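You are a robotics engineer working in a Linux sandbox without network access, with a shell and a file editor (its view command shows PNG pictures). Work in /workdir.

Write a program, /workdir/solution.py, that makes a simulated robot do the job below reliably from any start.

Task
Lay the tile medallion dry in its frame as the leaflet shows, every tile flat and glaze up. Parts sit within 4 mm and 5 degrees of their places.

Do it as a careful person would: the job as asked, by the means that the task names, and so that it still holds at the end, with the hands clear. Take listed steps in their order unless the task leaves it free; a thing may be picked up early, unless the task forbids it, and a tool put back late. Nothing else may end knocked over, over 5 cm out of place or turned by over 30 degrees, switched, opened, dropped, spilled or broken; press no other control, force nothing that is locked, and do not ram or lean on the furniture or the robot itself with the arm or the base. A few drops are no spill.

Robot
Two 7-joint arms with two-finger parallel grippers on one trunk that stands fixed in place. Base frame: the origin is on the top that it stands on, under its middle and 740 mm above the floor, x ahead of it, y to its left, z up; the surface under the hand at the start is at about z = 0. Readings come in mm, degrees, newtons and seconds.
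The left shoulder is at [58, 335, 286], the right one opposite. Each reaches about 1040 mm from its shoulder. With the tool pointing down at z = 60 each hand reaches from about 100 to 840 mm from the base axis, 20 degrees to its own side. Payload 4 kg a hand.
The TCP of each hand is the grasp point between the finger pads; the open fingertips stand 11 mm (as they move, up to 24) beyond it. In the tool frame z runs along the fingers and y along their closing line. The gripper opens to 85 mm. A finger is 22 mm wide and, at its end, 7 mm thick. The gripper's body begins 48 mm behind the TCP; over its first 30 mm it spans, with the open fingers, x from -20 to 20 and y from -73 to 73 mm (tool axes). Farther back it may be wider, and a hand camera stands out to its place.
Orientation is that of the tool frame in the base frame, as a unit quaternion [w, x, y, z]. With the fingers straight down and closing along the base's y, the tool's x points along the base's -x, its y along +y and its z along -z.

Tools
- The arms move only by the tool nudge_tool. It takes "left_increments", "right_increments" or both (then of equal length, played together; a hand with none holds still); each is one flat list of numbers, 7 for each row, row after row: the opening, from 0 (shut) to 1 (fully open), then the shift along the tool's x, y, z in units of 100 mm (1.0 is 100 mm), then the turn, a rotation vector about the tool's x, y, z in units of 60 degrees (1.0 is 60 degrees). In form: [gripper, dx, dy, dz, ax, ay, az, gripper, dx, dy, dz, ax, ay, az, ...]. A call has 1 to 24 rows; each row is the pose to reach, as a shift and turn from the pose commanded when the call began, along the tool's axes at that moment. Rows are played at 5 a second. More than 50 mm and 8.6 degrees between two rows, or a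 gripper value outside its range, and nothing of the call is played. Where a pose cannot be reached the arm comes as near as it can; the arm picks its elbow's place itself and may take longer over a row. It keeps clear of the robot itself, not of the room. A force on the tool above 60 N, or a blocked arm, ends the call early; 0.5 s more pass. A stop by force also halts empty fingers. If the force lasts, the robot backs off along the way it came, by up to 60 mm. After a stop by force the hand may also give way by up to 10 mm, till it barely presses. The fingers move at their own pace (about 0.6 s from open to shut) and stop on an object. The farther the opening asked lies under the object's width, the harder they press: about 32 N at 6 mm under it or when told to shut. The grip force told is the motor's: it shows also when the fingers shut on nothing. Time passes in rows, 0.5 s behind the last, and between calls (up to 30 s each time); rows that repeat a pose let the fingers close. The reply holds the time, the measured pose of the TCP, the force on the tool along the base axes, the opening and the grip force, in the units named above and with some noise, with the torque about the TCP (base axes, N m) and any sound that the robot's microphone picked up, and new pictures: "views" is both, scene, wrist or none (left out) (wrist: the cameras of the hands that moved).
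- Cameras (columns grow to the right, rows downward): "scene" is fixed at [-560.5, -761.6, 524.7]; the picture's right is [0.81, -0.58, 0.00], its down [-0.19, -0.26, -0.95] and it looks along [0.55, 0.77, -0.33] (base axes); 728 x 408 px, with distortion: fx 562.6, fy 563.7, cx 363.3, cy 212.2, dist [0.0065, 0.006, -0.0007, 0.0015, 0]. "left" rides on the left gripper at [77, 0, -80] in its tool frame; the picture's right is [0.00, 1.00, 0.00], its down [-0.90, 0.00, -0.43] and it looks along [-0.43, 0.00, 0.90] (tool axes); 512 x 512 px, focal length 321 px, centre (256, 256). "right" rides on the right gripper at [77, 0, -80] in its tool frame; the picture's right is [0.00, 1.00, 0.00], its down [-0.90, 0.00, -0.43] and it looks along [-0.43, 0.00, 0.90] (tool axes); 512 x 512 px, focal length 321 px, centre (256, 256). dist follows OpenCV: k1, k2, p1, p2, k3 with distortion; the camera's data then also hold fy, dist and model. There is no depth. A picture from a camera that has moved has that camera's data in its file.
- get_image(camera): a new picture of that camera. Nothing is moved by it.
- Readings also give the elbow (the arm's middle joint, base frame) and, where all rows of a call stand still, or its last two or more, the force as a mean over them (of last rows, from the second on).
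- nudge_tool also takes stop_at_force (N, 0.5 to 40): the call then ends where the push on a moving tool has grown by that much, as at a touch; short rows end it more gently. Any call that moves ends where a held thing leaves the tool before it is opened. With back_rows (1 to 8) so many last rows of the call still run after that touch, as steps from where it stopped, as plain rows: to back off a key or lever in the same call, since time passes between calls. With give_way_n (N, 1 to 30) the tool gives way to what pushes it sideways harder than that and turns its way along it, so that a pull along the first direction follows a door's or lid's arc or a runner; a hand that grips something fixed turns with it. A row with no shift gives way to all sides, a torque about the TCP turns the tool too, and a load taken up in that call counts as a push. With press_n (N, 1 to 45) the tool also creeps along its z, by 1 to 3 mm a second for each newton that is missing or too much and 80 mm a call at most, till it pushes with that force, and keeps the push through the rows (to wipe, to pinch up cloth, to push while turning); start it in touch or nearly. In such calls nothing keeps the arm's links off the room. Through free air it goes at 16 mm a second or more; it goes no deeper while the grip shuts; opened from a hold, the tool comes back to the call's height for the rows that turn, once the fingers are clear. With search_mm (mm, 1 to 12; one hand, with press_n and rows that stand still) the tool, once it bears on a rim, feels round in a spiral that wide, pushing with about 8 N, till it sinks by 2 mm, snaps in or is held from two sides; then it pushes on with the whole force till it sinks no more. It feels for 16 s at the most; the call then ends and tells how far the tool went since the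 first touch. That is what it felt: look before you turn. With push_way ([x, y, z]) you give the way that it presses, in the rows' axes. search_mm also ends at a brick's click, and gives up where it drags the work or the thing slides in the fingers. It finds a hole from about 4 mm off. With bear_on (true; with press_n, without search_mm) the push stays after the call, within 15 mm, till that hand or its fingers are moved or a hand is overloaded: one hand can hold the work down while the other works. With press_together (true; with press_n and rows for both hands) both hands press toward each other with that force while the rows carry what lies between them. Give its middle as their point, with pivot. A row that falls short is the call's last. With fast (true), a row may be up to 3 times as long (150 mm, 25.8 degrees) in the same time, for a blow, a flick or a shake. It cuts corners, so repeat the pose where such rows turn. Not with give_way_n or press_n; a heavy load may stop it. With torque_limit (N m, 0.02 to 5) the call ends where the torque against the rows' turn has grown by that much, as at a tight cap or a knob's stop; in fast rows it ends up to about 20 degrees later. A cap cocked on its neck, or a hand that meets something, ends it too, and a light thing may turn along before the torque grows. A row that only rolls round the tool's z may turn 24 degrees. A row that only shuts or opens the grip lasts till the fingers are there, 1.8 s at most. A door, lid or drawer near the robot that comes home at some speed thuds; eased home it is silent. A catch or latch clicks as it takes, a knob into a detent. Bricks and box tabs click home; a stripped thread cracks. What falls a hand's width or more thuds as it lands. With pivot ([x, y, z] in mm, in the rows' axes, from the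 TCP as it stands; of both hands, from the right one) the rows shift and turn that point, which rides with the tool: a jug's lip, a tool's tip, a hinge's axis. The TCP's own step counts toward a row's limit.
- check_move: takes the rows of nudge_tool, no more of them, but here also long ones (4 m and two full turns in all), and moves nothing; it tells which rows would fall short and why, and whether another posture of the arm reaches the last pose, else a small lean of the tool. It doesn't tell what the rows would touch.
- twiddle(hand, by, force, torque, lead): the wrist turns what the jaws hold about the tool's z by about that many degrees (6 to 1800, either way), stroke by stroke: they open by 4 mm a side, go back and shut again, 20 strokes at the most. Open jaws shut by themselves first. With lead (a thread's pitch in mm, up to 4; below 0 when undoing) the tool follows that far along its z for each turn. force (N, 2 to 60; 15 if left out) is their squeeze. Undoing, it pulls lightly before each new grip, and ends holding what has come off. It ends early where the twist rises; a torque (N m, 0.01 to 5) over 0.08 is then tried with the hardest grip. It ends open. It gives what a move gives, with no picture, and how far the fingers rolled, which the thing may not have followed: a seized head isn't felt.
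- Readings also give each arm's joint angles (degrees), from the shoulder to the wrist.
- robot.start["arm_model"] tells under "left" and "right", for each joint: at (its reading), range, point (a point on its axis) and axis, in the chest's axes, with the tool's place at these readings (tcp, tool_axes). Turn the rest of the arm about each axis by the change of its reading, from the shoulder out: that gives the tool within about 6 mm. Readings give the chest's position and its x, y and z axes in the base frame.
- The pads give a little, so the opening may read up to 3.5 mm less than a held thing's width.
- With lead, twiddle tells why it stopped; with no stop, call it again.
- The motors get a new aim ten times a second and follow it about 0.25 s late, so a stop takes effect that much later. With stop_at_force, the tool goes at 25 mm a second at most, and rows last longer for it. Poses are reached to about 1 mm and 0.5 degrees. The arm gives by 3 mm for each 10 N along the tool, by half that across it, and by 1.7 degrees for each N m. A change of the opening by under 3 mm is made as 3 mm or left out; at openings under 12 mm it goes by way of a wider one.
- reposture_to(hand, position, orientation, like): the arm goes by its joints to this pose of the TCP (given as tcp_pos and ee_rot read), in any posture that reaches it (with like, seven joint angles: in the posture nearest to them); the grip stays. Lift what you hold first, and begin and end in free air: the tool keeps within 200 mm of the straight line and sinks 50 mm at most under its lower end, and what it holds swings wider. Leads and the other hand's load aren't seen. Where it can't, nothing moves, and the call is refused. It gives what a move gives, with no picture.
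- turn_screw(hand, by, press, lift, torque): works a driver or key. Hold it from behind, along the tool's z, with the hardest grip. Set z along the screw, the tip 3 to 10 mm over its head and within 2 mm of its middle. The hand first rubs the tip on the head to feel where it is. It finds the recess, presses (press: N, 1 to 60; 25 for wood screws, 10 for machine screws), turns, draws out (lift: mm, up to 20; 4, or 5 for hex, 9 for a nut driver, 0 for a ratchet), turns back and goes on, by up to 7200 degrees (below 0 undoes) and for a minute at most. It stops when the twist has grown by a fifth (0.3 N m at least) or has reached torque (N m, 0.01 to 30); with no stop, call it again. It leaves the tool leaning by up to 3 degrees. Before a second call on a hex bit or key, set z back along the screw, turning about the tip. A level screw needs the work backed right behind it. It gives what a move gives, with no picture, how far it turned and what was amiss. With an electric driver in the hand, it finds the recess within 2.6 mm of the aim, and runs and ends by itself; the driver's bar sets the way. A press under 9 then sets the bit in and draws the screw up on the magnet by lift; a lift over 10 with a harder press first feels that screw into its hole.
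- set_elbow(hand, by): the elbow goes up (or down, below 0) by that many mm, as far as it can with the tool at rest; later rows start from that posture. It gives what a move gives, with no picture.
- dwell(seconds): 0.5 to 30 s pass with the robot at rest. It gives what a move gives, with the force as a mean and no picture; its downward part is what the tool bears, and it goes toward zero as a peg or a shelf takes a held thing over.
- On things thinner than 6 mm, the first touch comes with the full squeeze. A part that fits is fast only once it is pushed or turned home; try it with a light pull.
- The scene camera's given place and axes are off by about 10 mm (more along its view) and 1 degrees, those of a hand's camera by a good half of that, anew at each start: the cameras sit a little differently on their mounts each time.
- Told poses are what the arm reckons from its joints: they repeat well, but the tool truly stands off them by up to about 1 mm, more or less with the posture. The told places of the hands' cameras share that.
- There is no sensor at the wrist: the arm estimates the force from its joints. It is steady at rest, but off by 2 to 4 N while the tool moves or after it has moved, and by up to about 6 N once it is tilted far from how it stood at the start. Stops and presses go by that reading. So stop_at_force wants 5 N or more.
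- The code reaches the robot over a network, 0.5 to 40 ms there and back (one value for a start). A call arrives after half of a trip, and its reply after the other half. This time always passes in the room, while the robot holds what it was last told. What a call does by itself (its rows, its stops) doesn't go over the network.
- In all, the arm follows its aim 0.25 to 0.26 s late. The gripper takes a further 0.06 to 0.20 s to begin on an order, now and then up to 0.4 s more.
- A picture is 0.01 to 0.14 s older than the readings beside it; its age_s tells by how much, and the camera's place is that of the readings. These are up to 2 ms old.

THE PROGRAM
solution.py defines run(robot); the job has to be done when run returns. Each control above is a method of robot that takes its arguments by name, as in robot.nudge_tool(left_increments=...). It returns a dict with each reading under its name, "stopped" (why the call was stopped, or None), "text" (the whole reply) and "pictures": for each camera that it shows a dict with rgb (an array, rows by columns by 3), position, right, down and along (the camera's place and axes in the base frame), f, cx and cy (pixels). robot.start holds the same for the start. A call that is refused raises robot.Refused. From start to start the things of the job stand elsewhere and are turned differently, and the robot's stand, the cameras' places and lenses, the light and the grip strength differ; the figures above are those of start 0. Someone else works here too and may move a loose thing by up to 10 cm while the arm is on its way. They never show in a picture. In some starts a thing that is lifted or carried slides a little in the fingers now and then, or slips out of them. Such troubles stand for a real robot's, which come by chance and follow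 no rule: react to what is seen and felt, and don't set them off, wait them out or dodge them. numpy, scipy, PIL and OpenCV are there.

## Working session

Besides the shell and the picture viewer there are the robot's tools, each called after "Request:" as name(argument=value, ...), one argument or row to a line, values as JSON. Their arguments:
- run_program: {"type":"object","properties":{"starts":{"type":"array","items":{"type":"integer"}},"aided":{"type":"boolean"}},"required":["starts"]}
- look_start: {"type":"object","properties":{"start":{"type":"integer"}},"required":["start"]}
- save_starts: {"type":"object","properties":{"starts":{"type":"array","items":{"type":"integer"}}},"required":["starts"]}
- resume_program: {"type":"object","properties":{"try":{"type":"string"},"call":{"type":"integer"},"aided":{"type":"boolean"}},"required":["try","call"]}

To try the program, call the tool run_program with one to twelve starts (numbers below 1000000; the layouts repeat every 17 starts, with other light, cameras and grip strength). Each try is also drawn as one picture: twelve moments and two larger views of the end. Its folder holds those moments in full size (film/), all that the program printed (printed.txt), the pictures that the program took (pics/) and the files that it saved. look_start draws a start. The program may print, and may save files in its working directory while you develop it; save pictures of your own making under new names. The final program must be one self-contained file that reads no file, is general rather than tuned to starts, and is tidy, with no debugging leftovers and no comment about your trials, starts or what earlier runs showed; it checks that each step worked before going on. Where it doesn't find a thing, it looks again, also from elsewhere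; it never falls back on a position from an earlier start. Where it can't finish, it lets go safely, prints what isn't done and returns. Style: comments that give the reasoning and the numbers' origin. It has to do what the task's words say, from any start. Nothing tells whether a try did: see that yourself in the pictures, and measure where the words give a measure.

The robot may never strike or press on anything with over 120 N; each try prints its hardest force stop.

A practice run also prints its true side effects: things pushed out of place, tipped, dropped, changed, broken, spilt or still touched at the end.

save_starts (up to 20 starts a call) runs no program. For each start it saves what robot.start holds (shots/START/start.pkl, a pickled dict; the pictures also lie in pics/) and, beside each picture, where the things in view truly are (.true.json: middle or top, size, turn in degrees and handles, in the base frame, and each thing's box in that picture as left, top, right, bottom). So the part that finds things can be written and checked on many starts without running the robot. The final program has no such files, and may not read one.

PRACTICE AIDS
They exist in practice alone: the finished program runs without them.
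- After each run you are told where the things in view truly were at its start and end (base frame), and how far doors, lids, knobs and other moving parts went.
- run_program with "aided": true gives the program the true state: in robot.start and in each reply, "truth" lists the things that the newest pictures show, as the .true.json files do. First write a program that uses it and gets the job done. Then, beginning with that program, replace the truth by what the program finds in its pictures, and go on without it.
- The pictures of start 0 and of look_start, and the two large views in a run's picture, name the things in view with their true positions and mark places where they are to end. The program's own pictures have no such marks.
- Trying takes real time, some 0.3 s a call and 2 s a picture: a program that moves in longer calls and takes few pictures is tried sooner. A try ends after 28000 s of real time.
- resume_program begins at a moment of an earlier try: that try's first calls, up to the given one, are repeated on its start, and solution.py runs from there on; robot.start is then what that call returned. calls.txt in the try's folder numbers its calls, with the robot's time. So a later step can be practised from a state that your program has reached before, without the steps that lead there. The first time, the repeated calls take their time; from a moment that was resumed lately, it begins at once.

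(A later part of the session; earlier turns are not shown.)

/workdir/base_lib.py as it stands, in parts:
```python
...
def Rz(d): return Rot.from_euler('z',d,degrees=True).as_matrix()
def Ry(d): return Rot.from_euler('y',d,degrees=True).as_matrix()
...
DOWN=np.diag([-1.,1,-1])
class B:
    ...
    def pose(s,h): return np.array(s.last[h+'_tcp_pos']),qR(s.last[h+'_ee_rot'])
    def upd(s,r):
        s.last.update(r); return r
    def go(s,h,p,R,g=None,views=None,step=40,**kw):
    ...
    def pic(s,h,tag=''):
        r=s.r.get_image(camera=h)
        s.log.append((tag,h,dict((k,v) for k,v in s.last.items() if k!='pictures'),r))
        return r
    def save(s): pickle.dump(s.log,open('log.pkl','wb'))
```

View /workdir/v/l.png

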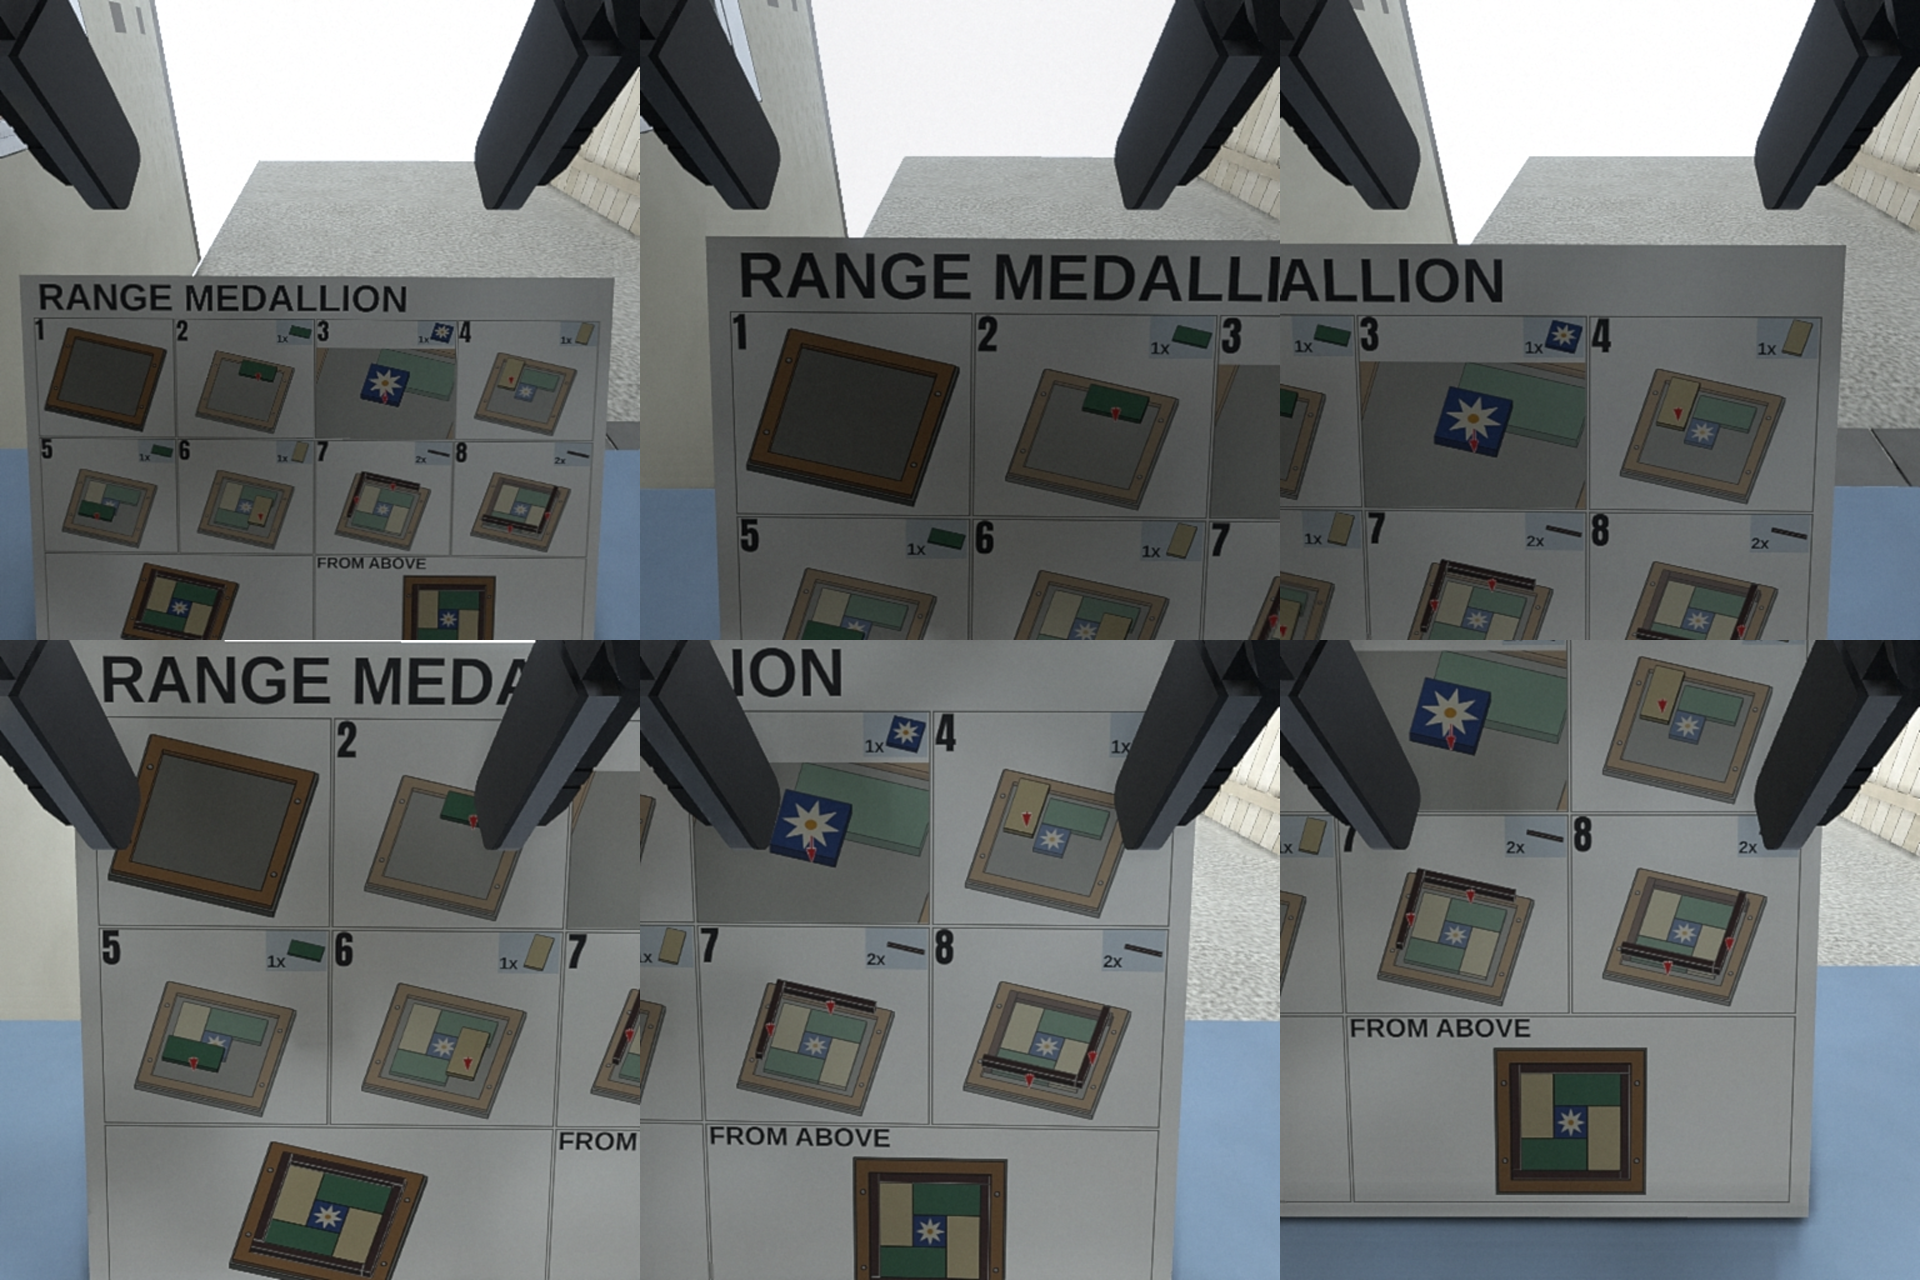

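```bash
cd /workdir; cat > ex1.py <<'E'
def run(robot):
    b=B(robot)
    h='left'
    # leaflet face: bottom edge x~569, top edge further back
    R=Ry(-35)@DOWN
    along=R@np.array([-0.43,0,0.903]); down=R@np.array([-0.903,0,-0.43])
    b.go(h,[430,300,300],DOWN)
    for tgt,dist,Rr in [([590,125,40],150,Ry(-20)@DOWN),([590,331,40],150,Ry(-20)@DOWN),([630,180,110],150,R),([630,80,110],150,R)]:
        along=Rr@np.array([-0.43,0,0.903])
        cam=np.array(tgt)-along*dist
        p=cam-Rr@np.array([77,0,-80])
        r=b.go(h,p,Rr)
        print(r['left_tcp_pos'],r['left_joint angles'])
        r=b.pic(h)
    b.go(h,[430,250,250],DOWN)
    b.go(h,[250,240,170],DOWN); b.pic(h)
    b.go(h,[280,240,80],DOWN); b.pic(h)
    b.go(h,[280,240,150],Ry(15)@DOWN); b.pic(h)
    b.go(h,[280,240,150],Ry(15)@DOWN,g=0); robot.dwell(seconds=1); b.pic(h)
    b.save()
E
cat base_lib.py ex1.py > solution.py
```

```text
(no output)
```

Request:
run_program(
  starts=[0],
  aided=true,
)

```text
start 0: the program ran to its end; ended at 20 s after 19 calls; force stops 0; side effects: none; picture: runs/003_start0/film.png
truly, at the start (base frame, mm): blue star tile middle [311.0, -186.0, 5.0], turned 105.0 degrees; green wall tile middle [191.0, 485.0, 5.0], turned 28.0 degrees; brown pencil tile middle [457.0, 373.0, 10.0], turned -67.0 degrees; cream wall tile middle [372.0, 90.0, 5.0], turned -131.0 degrees; brown pencil tile middle [165.0, 645.0, 10.0], turned -162.0 degrees; green wall tile middle [214.0, 34.0, 5.0], turned -10.0 degrees; brown pencil tile middle [363.0, -27.0, 10.0], turned -178.0 degrees; cream wall tile middle [416.0, 578.0, 5.0], turned 20.0 degrees; brown pencil tile middle [97.0, -135.0, 10.0], turned -132.0 degrees; leaflet middle [666.0, 228.0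, 133.0], turned -90.0 degrees
truly, at the end (base frame, mm): blue star tile middle [311.0, -186.0, 5.0], turned 105.0 degrees; green wall tile middle [191.0, 485.0, 5.0], turned 28.0 degrees; brown pencil tile middle [457.0, 373.0, 10.0], turned -67.0 degrees; cream wall tile middle [372.0, 90.0, 5.0], turned -131.0 degrees; brown pencil tile middle [165.0, 645.0, 10.0], turned -162.0 degrees; green wall tile middle [214.0, 34.0, 5.0], turned -10.0 degrees; brown pencil tile middle [363.0, -27.0, 10.0], turned -178.0 degrees; cream wall tile middle [416.0, 578.0, 5.0], turned 20.0 degrees; brown pencil tile middle [97.0, -135.0, 10.0], turned -132.0 degrees; leaflet middle [666.0, 228.0, 133.0], turned -90.0 degrees
[582.5, 124.7, 97.2] [56.7, 44.9, 49.0, 102.3, -48.9, 33.3, -163.9]
[583.6, 331.1, 96.6] [25.5, 36.9, 37.8, 111.2, -55.6, 27.5, -129.6]
[608.6, 179.4, 162.2] [53.4, 33.7, 45.3, 112.9, -57.3, 13.8, -147.5]
[608.7, 99.9, 161.7] [67.8, 41.9, 56.6, 106.1, -53.7, 21.8, -163.0]
```

```bash
cd /workdir; python3 -c "
import cv2,glob,numpy as np
fs=sorted(glob.glob('runs/003_start0/pics/*left.png'))[1:];print(fs)
def g(a): return (255*(a/255.)**0.6).astype(np.uint8)
ims=[cv2.imread(f)[::-1,::-1] for f in fs]
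z=[cv2.resize(g(i[130:390,126:386]),None,fx=3,fy=3,interpolation=cv2.INTER_CUBIC) for i in ims[:4]]
cv2.imwrite('v/l.png',np.vstack([np.hstack(z[:2]),np.hstack(z[2:])]))
z=[cv2.resize(i,None,fx=1.5,fy=1.5,interpolation=cv2.INTER_CUBIC) for i in ims[4:]]
cv2.imwrite('v/l2.png',np.vstack([np.hstack(z[:2]),np.hstack(z[2:])]))
"
```

```text
['runs/003_start0/pics/004_left.png', 'runs/003_start0/pics/006_left.png', 'runs/003_start0/pics/008_left.png', 'runs/003_start0/pics/010_left.png', 'runs/003_start0/pics/014_left.png', 'runs/003_start0/pics/016_left.png', 'runs/003_start0/pics/018_left.png', 'runs/003_start0/pics/022_left.png']
```

View /workdir/v/l.png

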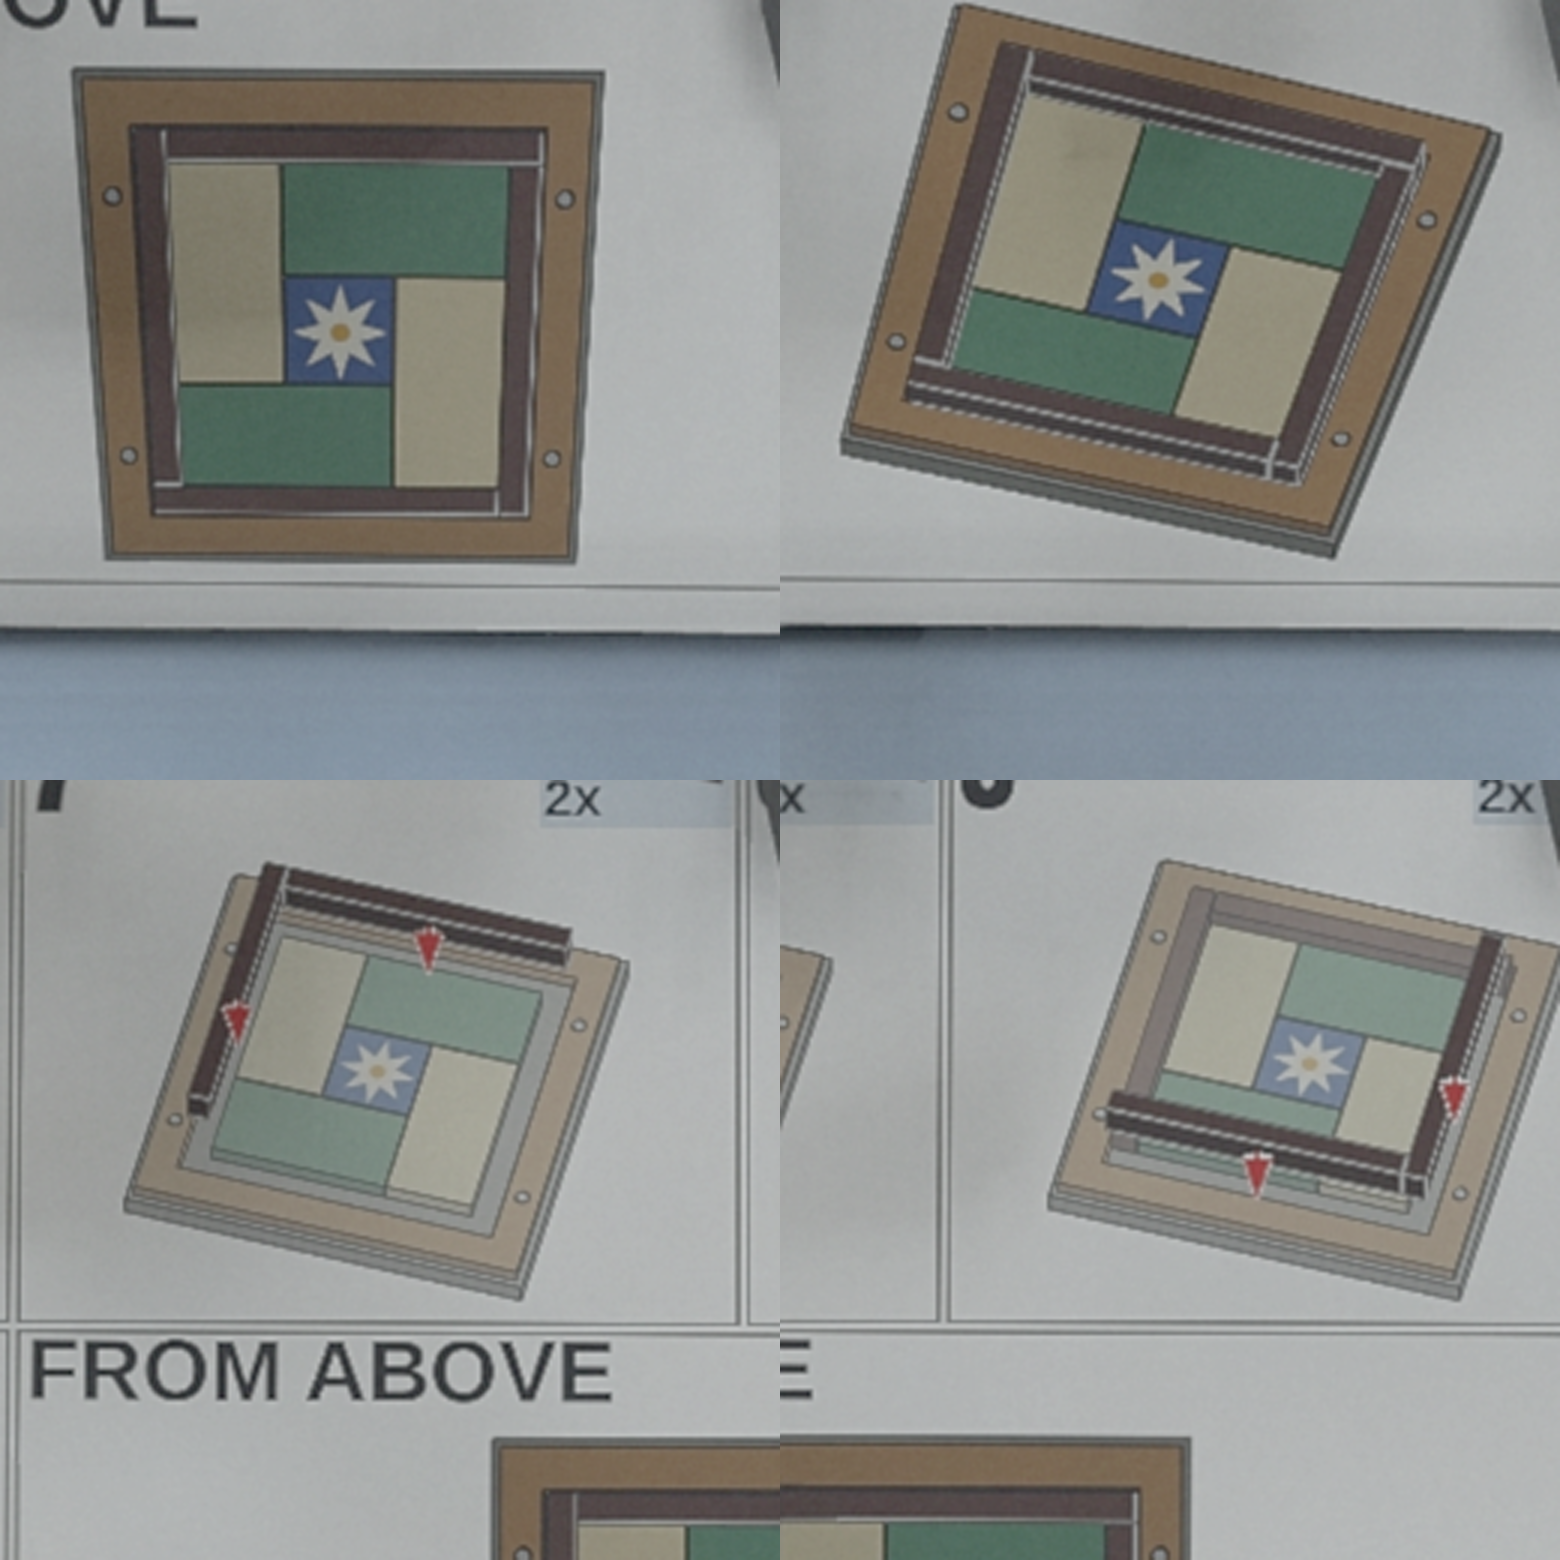

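View /workdir/v/l2.png

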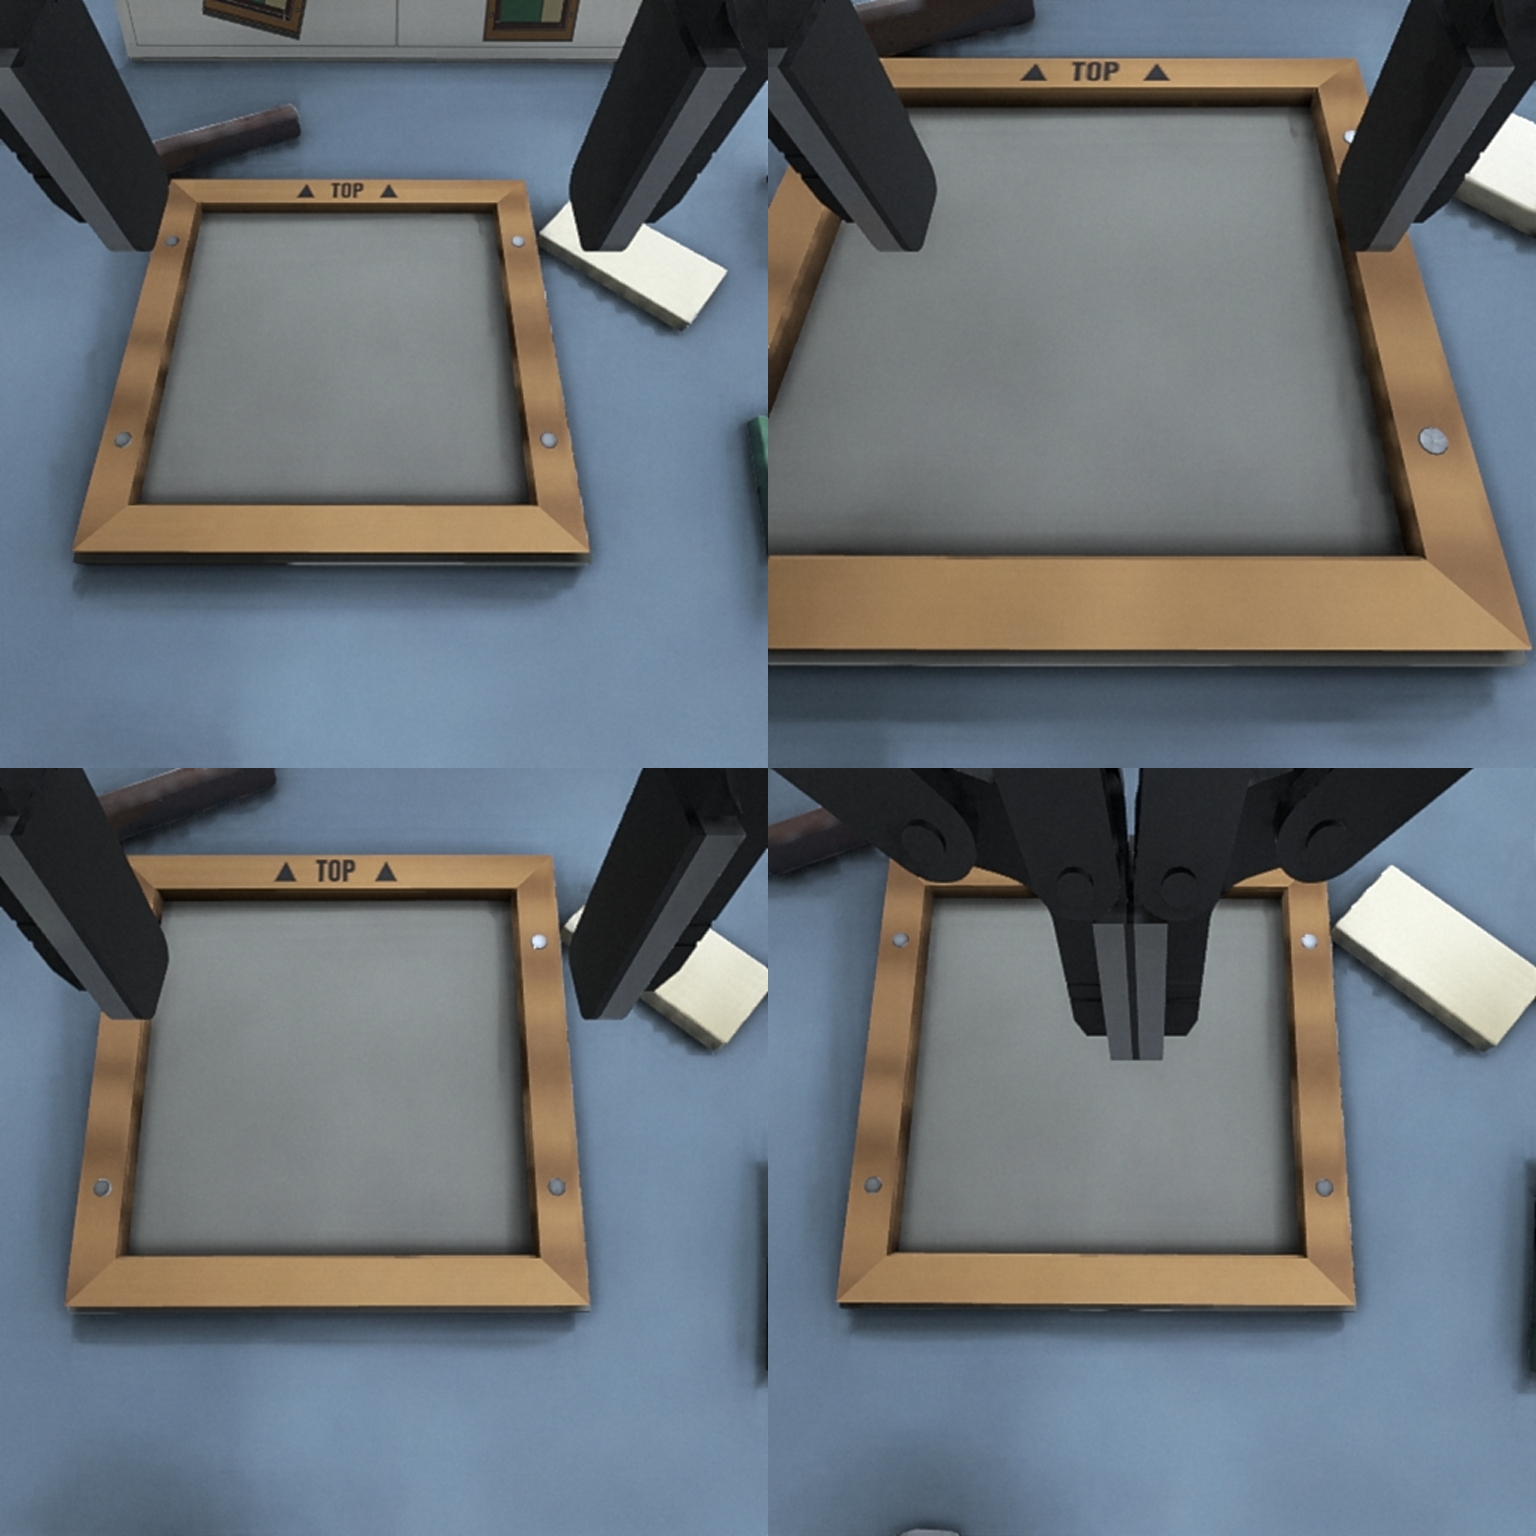

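View /workdir/runs/003_start0/film.png

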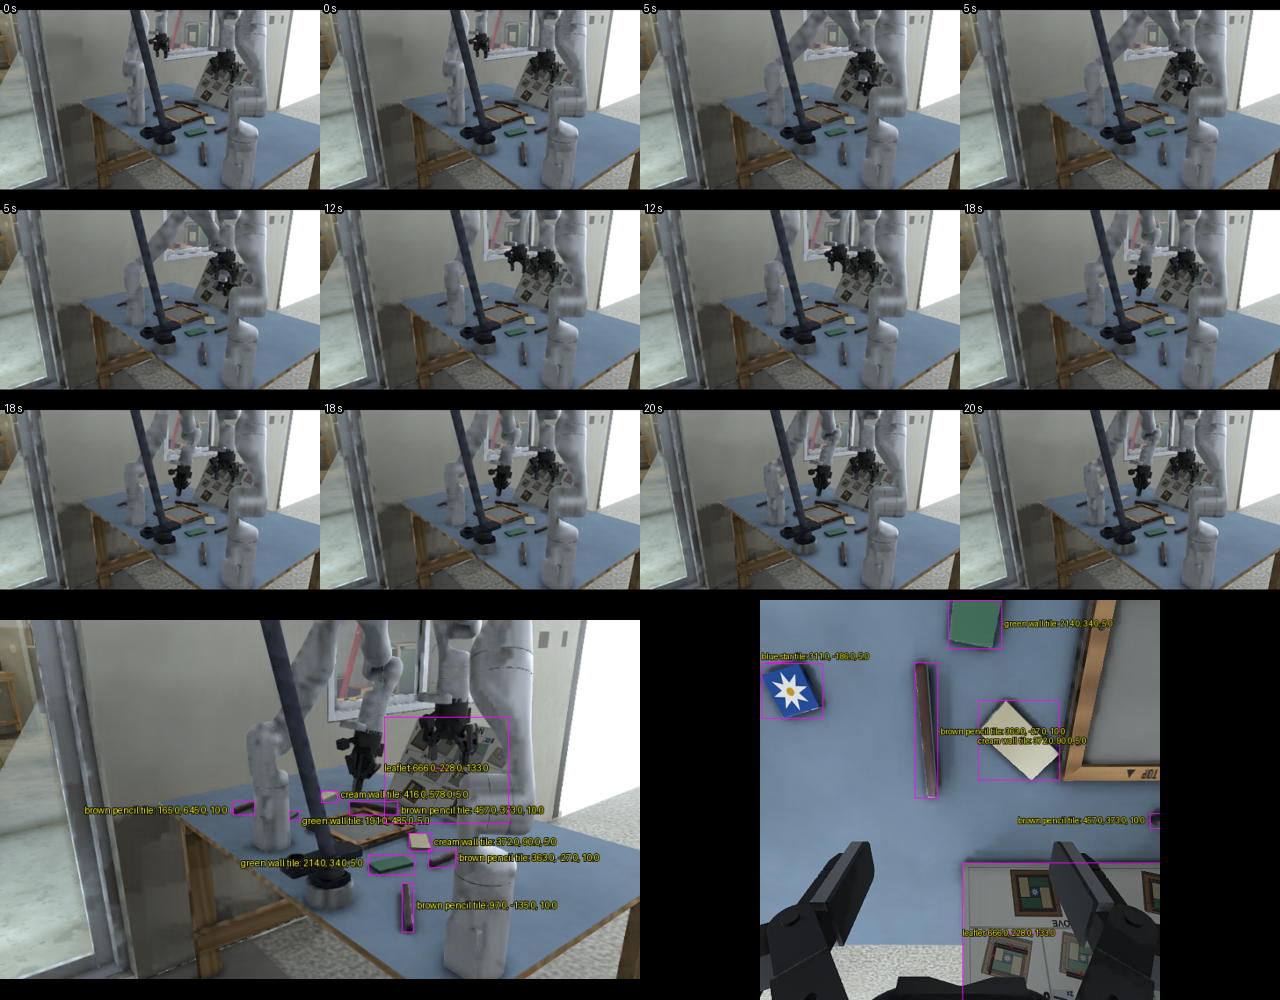

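```bash
cd /workdir; cat > ex2.py <<'E'
def run(robot):
    b=B(robot)
    h='left'
    C=np.array([285,240,15.])
    def err(p,R):
        p0,R0=b.pose(h); return np.round(p0-p,2),np.round(Rot.from_matrix(R0@R.T).as_rotvec(degrees=True),2)
    b.go(h,[350,400,260],DOWN)
    for yaw,tilt,dist in [(30,10,270),(75,20,250),(120,0,280),(165,20,230),(210,5,260),(255,25,250),(290,10,270),(200,25,330),(160,0,200)]:
        R=Rz(yaw)@Ry(tilt)@DOWN
        al=R@np.array([-0.33,0,0.944])
        p=C-al*dist-R@np.array([77,0,-80])
        r=b.go(h,p,R)
        print(yaw,np.round(p),err(p,R),r['left_joint angles'],r['left_elbow'])
        b.pic(h,'cal')
    R=Rz(160)@DOWN
    p=np.array([285,240,60.])
    b.go(h,p,R,g=0)
    for i in range(4):
        print('fine',err(p,R)); b.go(h,p,R)
    for dp in ([.3,0,0],[.6,0,0],[.6,.4,0],[0,0,0],[0,0,-.5]):
        b.go(h,p+dp,R); print('fine',dp,err(p+dp,R))
    b.pic(h,'closed')
    for xy in ([285,240],[285,340],[285,420]):
        b.go(h,xy+[55],R)
        r=b.upd(robot.nudge_tool(left_increments=[0,0,0,.2,0,0,0,0,0,0,.4,0,0,0],stop_at_force=5))
        print(xy,r['stopped'],r['left_tcp_pos'],r['left_force'],r['clock'])
        r=b.upd(robot.dwell(seconds=1)); print('  ',r['left_tcp_pos'],r['left_force'])
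        for i in range(4):
            r=b.upd(robot.nudge_tool(left_increments=[0,0,0,-.01,0,0,0]*3)); print('  ',r['left_tcp_pos'],r['left_force'])
        b.go(h,xy+[55],R)
    print(r['text'])
    for g in (0.15,0.3,0.58,0.7,1.0):
        b.go(h,[285,240,70],R,g=g); r=b.upd(robot.dwell(seconds=1)); print(g,r['left_opening']); b.pic(h,'open')
    # green
    R=Rz(28+180)@DOWN
    b.go(h,[191,485,100],R,g=0.75); b.pic(h,'g0')
    b.go(h,[191,485,50],R); b.pic(h,'g1')
    b.go(h,[191,485,26],R); b.go(h,[191,485,26],R); b.pic(h,'g2')
    r=b.go(h,[191,485,26],R,g=0.45); r=b.upd(robot.dwell(seconds=1)); print(r['left_tcp_pos'],r['left_opening'],r['left_grasp_force'],r['left_force']); b.pic(h,'g3')
    r=b.go(h,[191,485,100],R); print(r['left_opening']); r=b.pic(h,'g4'); print([t for t in r['truth'] if 'green' in t['name']])
    b.go(h,[335,215,100],Rz(90)@DOWN); b.go(h,[335,215,50],Rz(90)@DOWN); r=b.pic(h,'g5');print([t for t in r['truth'] if 'green' in t['name']])
    b.go(h,[335,215,37],Rz(90)@DOWN); b.pic(h,'g6');
    b.go(h,[335,215,37],Rz(90)@DOWN,g=0.66); robot.dwell(seconds=1); r=b.pic(h,'g7');print([t for t in r['truth'] if 'green' in t['name']])
    b.go(h,[335,215,120],Rz(90)@DOWN)
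    R=Rz(113)@DOWN
    b.go(h,[457,373,120],R,g=0.4); b.pic(h,'p0')
    b.go(h,[457,373,60],R); b.pic(h,'p1')
    b.go(h,[457,373,35],R); b.go(h,[457,373,35],R); b.pic(h,'p2')
    b.go(h,[457,373,35],R,g=0.0); r=b.upd(robot.dwell(seconds=1)); print(r['left_tcp_pos'],r['left_opening'],r['left_grasp_force'],r['left_force']); b.pic(h,'p3')
    r=b.go(h,[457,373,100],R); print(r['left_opening']); r=b.pic(h,'p4'); print([t for t in r['truth'] if 'pencil' in t['name'] and t['centre'][2]>15])
    b.go(h,[285,300,100],Rz(180)@DOWN); b.go(h,[285,300,58],Rz(180)@DOWN); r=b.pic(h,'p5');print([t for t in r['truth'] if 'pencil' in t['name'] and t['centre'][2]>15])
    b.save()
E
cat base_lib.py ex2.py > solution.py
```

```text
(no output)
```

Request:
run_program(
  starts=[0],
  aided=true,
)

```text
start 0: the program did not end by itself; ended at 47586 s after 66438 calls; force stops 0; side effects: none; picture: runs/004_start0/film.png
truly, at the start (base frame, mm): blue star tile middle [311.0, -186.0, 5.0], turned 105.0 degrees; green wall tile middle [191.0, 485.0, 5.0], turned 28.0 degrees; brown pencil tile middle [457.0, 373.0, 10.0], turned -67.0 degrees; cream wall tile middle [372.0, 90.0, 5.0], turned -131.0 degrees; brown pencil tile middle [165.0, 645.0, 10.0], turned -162.0 degrees; green wall tile middle [214.0, 34.0, 5.0], turned -10.0 degrees; brown pencil tile middle [363.0, -27.0, 10.0], turned -178.0 degrees; cream wall tile middle [416.0, 578.0, 5.0], turned 20.0 degrees; brown pencil tile middle [97.0, -135.0, 10.0], turned -132.0 degrees; leaflet middle [666.0, 228.0, 133.0], turned -90.0 degrees
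truly, at the end (base frame, mm): blue star tile middle [311.0, -186.0, 5.0], turned 105.0 degrees; green wall tile middle [191.0, 485.0, 5.0], turned 28.0 degrees; brown pencil tile middle [457.0, 373.0, 10.0], turned -67.0 degrees; cream wall tile middle [372.0, 90.0, 5.0], turned -131.0 degrees; brown pencil tile middle [165.0, 645.0, 10.0], turned -162.0 degrees; green wall tile middle [214.0, 34.0, 5.0], turned -10.0 degrees; brown pencil tile middle [363.0, -27.0, 10.0], turned -178.0 degrees; cream wall tile middle [416.0, 578.0, 5.0], turned 20.0 degrees; brown pencil tile middle [97.0, -135.0, 10.0], turned -132.0 degrees; leaflet middle [666.0, 228.0, 133.0], turned -90.0 degrees
30 [301. 249. 189.] (array([-0.18, -0.13,  0.18]), array([-0.05, -0.03, -0.08])) [71.0, 54.1, 112.1, 125.4, -44.0, 93.5, -150.4] [185.1, 8.9, 528.0]
75 [297. 287. 163.] (array([ 0.53,  0.46, -0.47]), array([-0.15, -0.22,  0.11])) [48.9, 49.3, 104.0, 132.9, -48.2, 91.9, -172.7] [282.0, 94.9, 556.1]
120 [293. 227. 199.] (array([  4.4 ,  56.84, -33.92]), array([-19.32,  -2.59, -42.28])) [51.0, 50.0, 106.4, 133.3, -48.1, 92.5, -175.4] [275.9, 85.1, 552.1]
165 [239. 252. 143.] (array([58.4 , 31.19, 21.93]), array([  0.7 ,   0.74, -87.72])) [51.0, 49.9, 106.3, 133.3, -48.1, 92.4, -175.3] [275.9, 85.1, 552.1]
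210 [280. 237. 181.] (array([ 17.  ,  46.43, -15.18]), array([ -10.82,  -14.17, -131.87])) [51.0, 49.9, 106.3, 133.3, -48.1, 92.4, -175.3] [275.9, 85.1, 552.1]
```

```bash
cd /workdir; cat runs/004_start0/printed.txt
```

```text
30 [301. 249. 189.] (array([-0.18, -0.13,  0.18]), array([-0.05, -0.03, -0.08])) [71.0, 54.1, 112.1, 125.4, -44.0, 93.5, -150.4] [185.1, 8.9, 528.0]
75 [297. 287. 163.] (array([ 0.53,  0.46, -0.47]), array([-0.15, -0.22,  0.11])) [48.9, 49.3, 104.0, 132.9, -48.2, 91.9, -172.7] [282.0, 94.9, 556.1]
120 [293. 227. 199.] (array([  4.4 ,  56.84, -33.92]), array([-19.32,  -2.59, -42.28])) [51.0, 50.0, 106.4, 133.3, -48.1, 92.5, -175.4] [275.9, 85.1, 552.1]
165 [239. 252. 143.] (array([58.4 , 31.19, 21.93]), array([  0.7 ,   0.74, -87.72])) [51.0, 49.9, 106.3, 133.3, -48.1, 92.4, -175.3] [275.9, 85.1, 552.1]
210 [280. 237. 181.] (array([ 17.  ,  46.43, -15.18]), array([ -10.82,  -14.17, -131.87])) [51.0, 49.9, 106.3, 133.3, -48.1, 92.4, -175.3] [275.9, 85.1, 552.1]
```

```bash
cd /workdir; du -sh runs/*; ls runs/004_start0/pics | head; cat > base_lib.py <<'E'
import numpy as np, cv2, pickle, math, time
from scipy.spatial.transform import Rotation as Rot
def qR(q): return Rot.from_quat([q[1],q[2],q[3],q[0]]).as_matrix()
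def Rz(d): return Rot.from_euler('z',d,degrees=True).as_matrix()
def Ry(d): return Rot.from_euler('y',d,degrees=True).as_matrix()
def Rx(d): return Rot.from_euler('x',d,degrees=True).as_matrix()
DOWN=np.diag([-1.,1,-1])
class B:
    def __init__(s,robot):
        s.r=robot; s.last=dict(robot.start); s.g={'left':1.,'right':1.}; s.log=[]; s.n=0; s.t0=time.time()
    def pose(s,h): return np.array(s.last[h+'_tcp_pos']),qR(s.last[h+'_ee_rot'])
    def upd(s,r):
        s.n+=1
        if s.n>250 or time.time()-s.t0>500: s.save(); raise RuntimeError('watchdog')
        s.last.update(r); return r
    def go(s,h,p,R,g=None,views=None,step=40,**kw):
        if g is not None: s.g[h]=g
        p=np.array(p,float)
        for _ in range(3):
            p0,R0=s.pose(h)
            d=R0.T@(p-p0); w=Rot.from_matrix(R0.T@R).as_rotvec(degrees=True)
            n=max(1,int(np.ceil(max(np.linalg.norm(d)/step,np.linalg.norm(w)/8))))
            m=min(n,22)
            rows=[]
            for i in list(range(1,m+1))+[m]:
                rows+=[s.g[h]]+list(d*i/n/100)+list(w*i/n/60)
            a={h+'_increments':[float(x) for x in rows]}
            if views and m==n: a['views']=views
            r=s.upd(s.r.nudge_tool(**a,**kw))
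            if r['stopped']: print('stopped',r['stopped'])
            if m==n or r['stopped']: break
        return r
    def pic(s,h,tag=''):
        r=s.r.get_image(camera=h)
        s.log.append((tag,h,dict((k,v) for k,v in s.last.items() if k!='pictures'),r))
        return r
    def save(s): pickle.dump(s.log,open('log.pkl','wb'))
E
python3 - <<'E'
s=open('/workdir/ex2.py').read()
s=s.replace("[(30,10,270),(75,20,250),(120,0,280),(165,20,230),(210,5,260),(255,25,250),(290,10,270),(200,25,330),(160,0,200)]","[(-60,10,270),(-100,20,250),(-140,0,280),(-185,20,230),(-230,5,260),(-275,25,250),(-300,10,270),(-200,25,330),(-200,0,200)]")
s=s.replace("b.go(h,[350,400,260],DOWN)","b.go(h,[350,450,260],Rz(-60)@DOWN)")
s=s.replace("b.go(h,[335,215,100],Rz(90)@DOWN); b.go","b.go(h,[300,400,100],Rz(150)@DOWN);b.go(h,[335,215,100],Rz(90)@DOWN); b.go")
s=s.replace("R=Rz(113)@DOWN","R=Rz(113)@DOWN")
s=s.replace("    # green\n","    b.save()\n    r=robot.check_move(left_increments=[1,0,0,-1,0,0,0,1,-8,0,-1,0,0,0]); print(r)\n")
open('/workdir/ex2.py','w').write(s)
E
cat base_lib.py ex2.py > solution.py
```

```text
13M	runs/002_start0
14M	runs/003_start0
8.2M	runs/004_start0
000_left.json
000_left.png
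000_right.json
000_right.png
000_scene.json
000_scene.png
004_left.json
004_left.png
006_left.json
006_left.png
```

Request:
run_program(
  starts=[0],
  aided=true,
)

```text
start 0: the program ran to its end; ended at 104 s after 107 calls; force stops 0; side effects: medallion liner0 is still touched; picture: runs/005_start0/film.png
truly, at the start (base frame, mm): blue star tile middle [311.0, -186.0, 5.0], turned 105.0 degrees; green wall tile middle [191.0, 485.0, 5.0], turned 28.0 degrees; brown pencil tile middle [457.0, 373.0, 10.0], turned -67.0 degrees; cream wall tile middle [372.0, 90.0, 5.0], turned -131.0 degrees; brown pencil tile middle [165.0, 645.0, 10.0], turned -162.0 degrees; green wall tile middle [214.0, 34.0, 5.0], turned -10.0 degrees; brown pencil tile middle [363.0, -27.0, 10.0], turned -178.0 degrees; cream wall tile middle [416.0, 578.0, 5.0], turned 20.0 degrees; brown pencil tile middle [97.0, -135.0, 10.0], turned -132.0 degrees; leaflet middle [666.0, 228.0, 133.0], turned -90.0 degrees
truly, at the end (base frame, mm): blue star tile middle [311.0, -186.0, 5.0], turned 105.0 degrees; green wall tile middle [191.0, 485.0, 5.0], turned 28.0 degrees; brown pencil tile middle [285.0, 302.0, 32.0], turned 0.0 degrees; cream wall tile middle [372.0, 90.0, 5.0], turned -131.0 degrees; brown pencil tile middle [165.0, 645.0, 10.0], turned -162.0 degrees; green wall tile middle [214.0, 34.0, 5.0], turned -10.0 degrees; brown pencil tile middle [363.0, -27.0, 10.0], turned -178.0 degrees; cream wall tile middle [416.0, 578.0, 5.0], turned 20.0 degrees; brown pencil tile middle [97.0, -135.0, 10.0], turned -132.0 degrees; leaflet middle [666.0, 228.0, 133.0], turned -90.0 degrees
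, 'centre': [191.0, 485.0, 5.0], 'size': [99.0, 49.0, 10.0], 'yaw': 28.0, 'tilt': 0, 'foot_top_z': [0.0, 10.0]}, {'name': 'brown pencil tile', 'centre': [457.0, 373.0, 10.0], 'size': [163.0, 13.0, 20.0], 'yaw': -67.0, 'tilt': 0, 'foot_top_z': [0.0, 20.0]}, {'name': 'cream wall tile', 'centre': [372.0, 90.0, 5.0], 'size': [99.0, 49.0, 10.0], 'yaw': -131.0, 'tilt': 0, 'foot_top_z': [0.0, 10.0]}, {'name': 'brown pencil tile', 'centre': [165.0, 645.0, 10.0], 'size': [163.0, 13.0, 20.0], 'yaw': -162.0, 'tilt': 0, 'foot_top_z': [0.0, 20.0]}, {'name': 'green wall tile', 'centre': [214.0, 34.0, 5.0], 'size': [99.0, 49.0, 10.0], 'yaw': -10.0, 'tilt': 0, 'foot_top_z': [0.0, 10.0]}, {'name': 'brown pencil tile', 'centre': [363.0, -27.0, 10.0], 'size': [163.0, 13.0, 20.0], 'yaw': -178.0, 'tilt': 0, 'foot_top_z': [0.0, 20.0]}, {'name': 'cream wall tile', 'centre': [416.0, 578.0, 5.0], 'size': [99.0, 49.0, 10.0], 'yaw': 20.0, 'tilt': 0, 'foot_top_z': [0.0, 10.0]}, {'name': 'brown pencil tile', 'centre': [97.0, -135.0, 10.0], 'size': [163.0, 13.0, 20.0], 'yaw': -132.0, 'tilt': 0, 'foot_top_z': [0.0, 20.0]}, {'name': 'leaflet', 'centre': [666.0, 228.0, 133.0], 'size': [420.0, 193.0, 265.0], 'yaw': -90.0, 'tilt': 0, 'foot_top_z': [0.0, 265.0]}], 'pictures': {}}
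[265.2, 306.9, 75.5] 38.0 0.1 [0.5, -0.9, -2.2]
38.0
[{'name': 'green wall tile', 'centre': [191.0, 485.0, 5.0], 'size': [99.0, 49.0, 10.0], 'yaw': 28.0, 'tilt': 0, 'foot_top_z': [0.0, 10.0]}, {'name': 'green wall tile', 'centre': [214.0, 34.0, 5.0], 'size': [99.0, 49.0, 10.0], 'yaw': -10.0, 'tilt': 0, 'foot_top_z': [0.0, 10.0]}]
[{'name': 'green wall tile', 'centre': [191.0, 485.0, 5.0], 'size': [99.0, 49.0, 10.0], 'yaw': 28.0, 'tilt': 0, 'foot_top_z': [0.0, 10.0]}, {'name': 'green wall tile', 'centre': [214.0, 34.0, 5.0], 'size': [99.0, 49.0, 10.0], 'yaw': -10.0, 'tilt': 0, 'foot_top_z': [0.0, 10.0]}]
[{'name': 'green wall tile', 'centre': [191.0, 485.0, 5.0], 'size': [99.0, 49.0, 10.0], 'yaw': 28.0, 'tilt': 0, 'foot_top_z': [0.0, 10.0]}, {'name': 'green wall tile', 'centre': [214.0, 34.0, 5.0], 'size': [99.0, 49.0, 10.0], 'yaw': -10.0, 'tilt': 0, 'foot_top_z': [0.0, 10.0]}]
[456.7, 372.9, 35.2] 13.1 31.9 [-1.5, -0.9, -0.4]
13.1
[{'name': 'brown pencil tile', 'centre': [457.0, 372.0, 75.0], 'size': [163.0, 13.0, 20.0], 'yaw': -67.0, 'tilt': 0, 'foot_top_z': [65.0, 86.0]}]
[{'name': 'brown pencil tile', 'centre': [285.0, 302.0, 32.0], 'size': [163.0, 13.0, 20.0], 'yaw': 0.0, 'tilt': 0, 'foot_top_z': [22.0, 43.0]}]
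```

```bash
cd /workdir; cut -c1-600 runs/005_start0/printed.txt | head -40
```

```text
-60 [294. 224. 189.] (array([-0.73, -0.62, -0.02]), array([-0.03, -0.18,  0.11])) [18.3, 9.6, -13.6, 122.0, 8.2, 57.8, -157.0] [127.1, 313.9, 701.0]
-100 [277. 193. 163.] (array([0.77, 0.55, 0.23]), array([-0.05,  0.13, -0.03])) [32.2, 16.3, -21.8, 123.8, 23.9, 57.8, -149.8] [161.2, 272.9, 690.0]
-140 [297. 250. 199.] (array([ 0.4 , -0.1 ,  0.28]), array([-0.35, -0.37,  0.13])) [-1.6, 1.1, -20.0, 127.9, 0.3, 50.6, -58.6] [64.9, 336.1, 707.1]
-185 [237. 244. 143.] (array([20.75,  2.32, 19.93]), array([-1.57,  7.03, 15.63])) [-11.0, -7.4, -39.4, 144.9, 5.1, 30.2, -43.7] [2.1, 326.0, 703.0]
-230 [281. 244. 181.] (array([ 0.03, -0.43,  0.12]), array([-0.13,  0.37, -0.38])) [2.4, -1.2, -14.2, 134.9, -4.9, 42.5, 37.2] [50.1, 335.9, 706.1]
-275 [290. 301. 159.] (array([ 0.09,  0.39, -0.61]), array([-0.11, -0.28,  0.33])) [-27.2, 11.6, -4.5, 134.2, -28.5, 49.8, 139.0] [132.1, 372.9, 698.1]
-300 [294. 256. 189.] (array([-0.03, -0.48,  0.48]), array([ 0.24, -0.06, -0.03])) [-8.2, 4.5, -15.4, 127.7, -9.7, 52.2, 119.1] [90.0, 339.8, 705.3]
-200 [220. 264. 238.] (array([ 8.98, -0.68, -3.51]), array([  1.78,   0.8 , -11.48])) [-83.3, -45.5, -19.8, 145.0, -37.4, 84.3, 107.1] [19.1, 30.9, 579.0]
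-200 [275. 244. 124.] (array([-1.06,  0.14, -0.9 ]), array([ 0.06,  0.34, -0.04])) [-102.9, -60.3, -69.4, 137.9, -55.2, 80.6, 83.3] [132.8, -31.0, 488.7]
fine (array([0.7, 0.5, 0.7]), array([ 0.03, -0.47, -0.04]))
fine (array([ 0.3, -0.4, -0.5]), array([-0.07,  0.25, -0.04]))
fine (array([-0.1, -0.3,  0.1]), array([-0.07,  0.25, -0.04]))
fine (array([-0.3,  0.1,  0. ]), array([ 0.07, -0.25, -0.04]))
fine [0.3, 0, 0] (array([ 0.6, -0.5,  0.1]), array([-0.15,  0.49, -0.04]))
fine [0.6, 0, 0] (array([-0.4,  0.3,  0.1]), array([ 0.07, -0.25, -0.04]))
fine [0.6, 0.4, 0] (array([-0.4, -0.1,  0. ]), array([ 0.07, -0.25, -0.04]))
fine [0, 0, 0] (array([0.2, 0.2, 0. ]), array([-0.07,  0.25,  0.3 ]))
fine [0, 0, -0.5] (array([0.2, 0.1, 0.5]), array([-0.07,  0.25,  0.3 ]))
[285, 240] stopped in row 2 (left hand): the force on the tool changed by as much as was asked; the commanded pose now lies on the row's line, as far along as the tool got [284.5, 240.0, 36.4] [0.5, -1.2, 0.4] 35.7
   [284.5, 240.0, 36.4] [0.3, -0.9, -0.5]
   [285.3, 239.3, 37.3] [-0.2, -1.1, -0.7]
   [285.4, 239.4, 38.2] [-0.6, -0.8, -0.9]
   [285.5, 239.2, 39.0] [-1.2, -1.2, -1.3]
   [285.2, 239.4, 40.0] [-1.0, -1.4, -1.6]
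[285, 340] None [285.1, 339.4, 47.7] [-0.7, -1.3, 1.1] 45.6
   [285.2, 339.3, 47.9] [-0.4, -1.2, 1.2]
   [285.3, 339.3, 49.1] [-0.2, -1.4, 0.8]
   [285.2, 339.4, 49.9] [-1.0, -0.9, 0.3]
   [285.4, 339.1, 51.0] [-0.6, -1.6, -0.4]
   [285.3, 339.3, 52.1] [-0.2, -1.2, -0.6]
[285, 420] stopped in row 2 (left hand): the force on the tool changed by as much as was asked; the commanded pose now lies on the row's line, as far along as the tool got [285.6, 420.7, 24.1] [-0.2, -2.1, 1.0] 56.0
   [285.6, 420.7, 24.2] [-0.6, -2.0, 0.6]
   [285.5, 420.5, 25.1] [-0.4, -2.9, -0.5]
   [285.6, 420.6, 26.0] [-0.8, -2.9, 0.1]
   [285.6, 420.7, 27.2] [-0.7, -2.5, -0.7]
   [285.8, 420.7, 28.0] [-1.4, -2.0, -0.8]
clock: 62.0
left_tcp_pos: [285.8, 420.7, 28.0]
left_ee_rot: [0.002, 0.984, -0.175, 0.002]
left_force: [-1.4, -2.0, -0.8]
```

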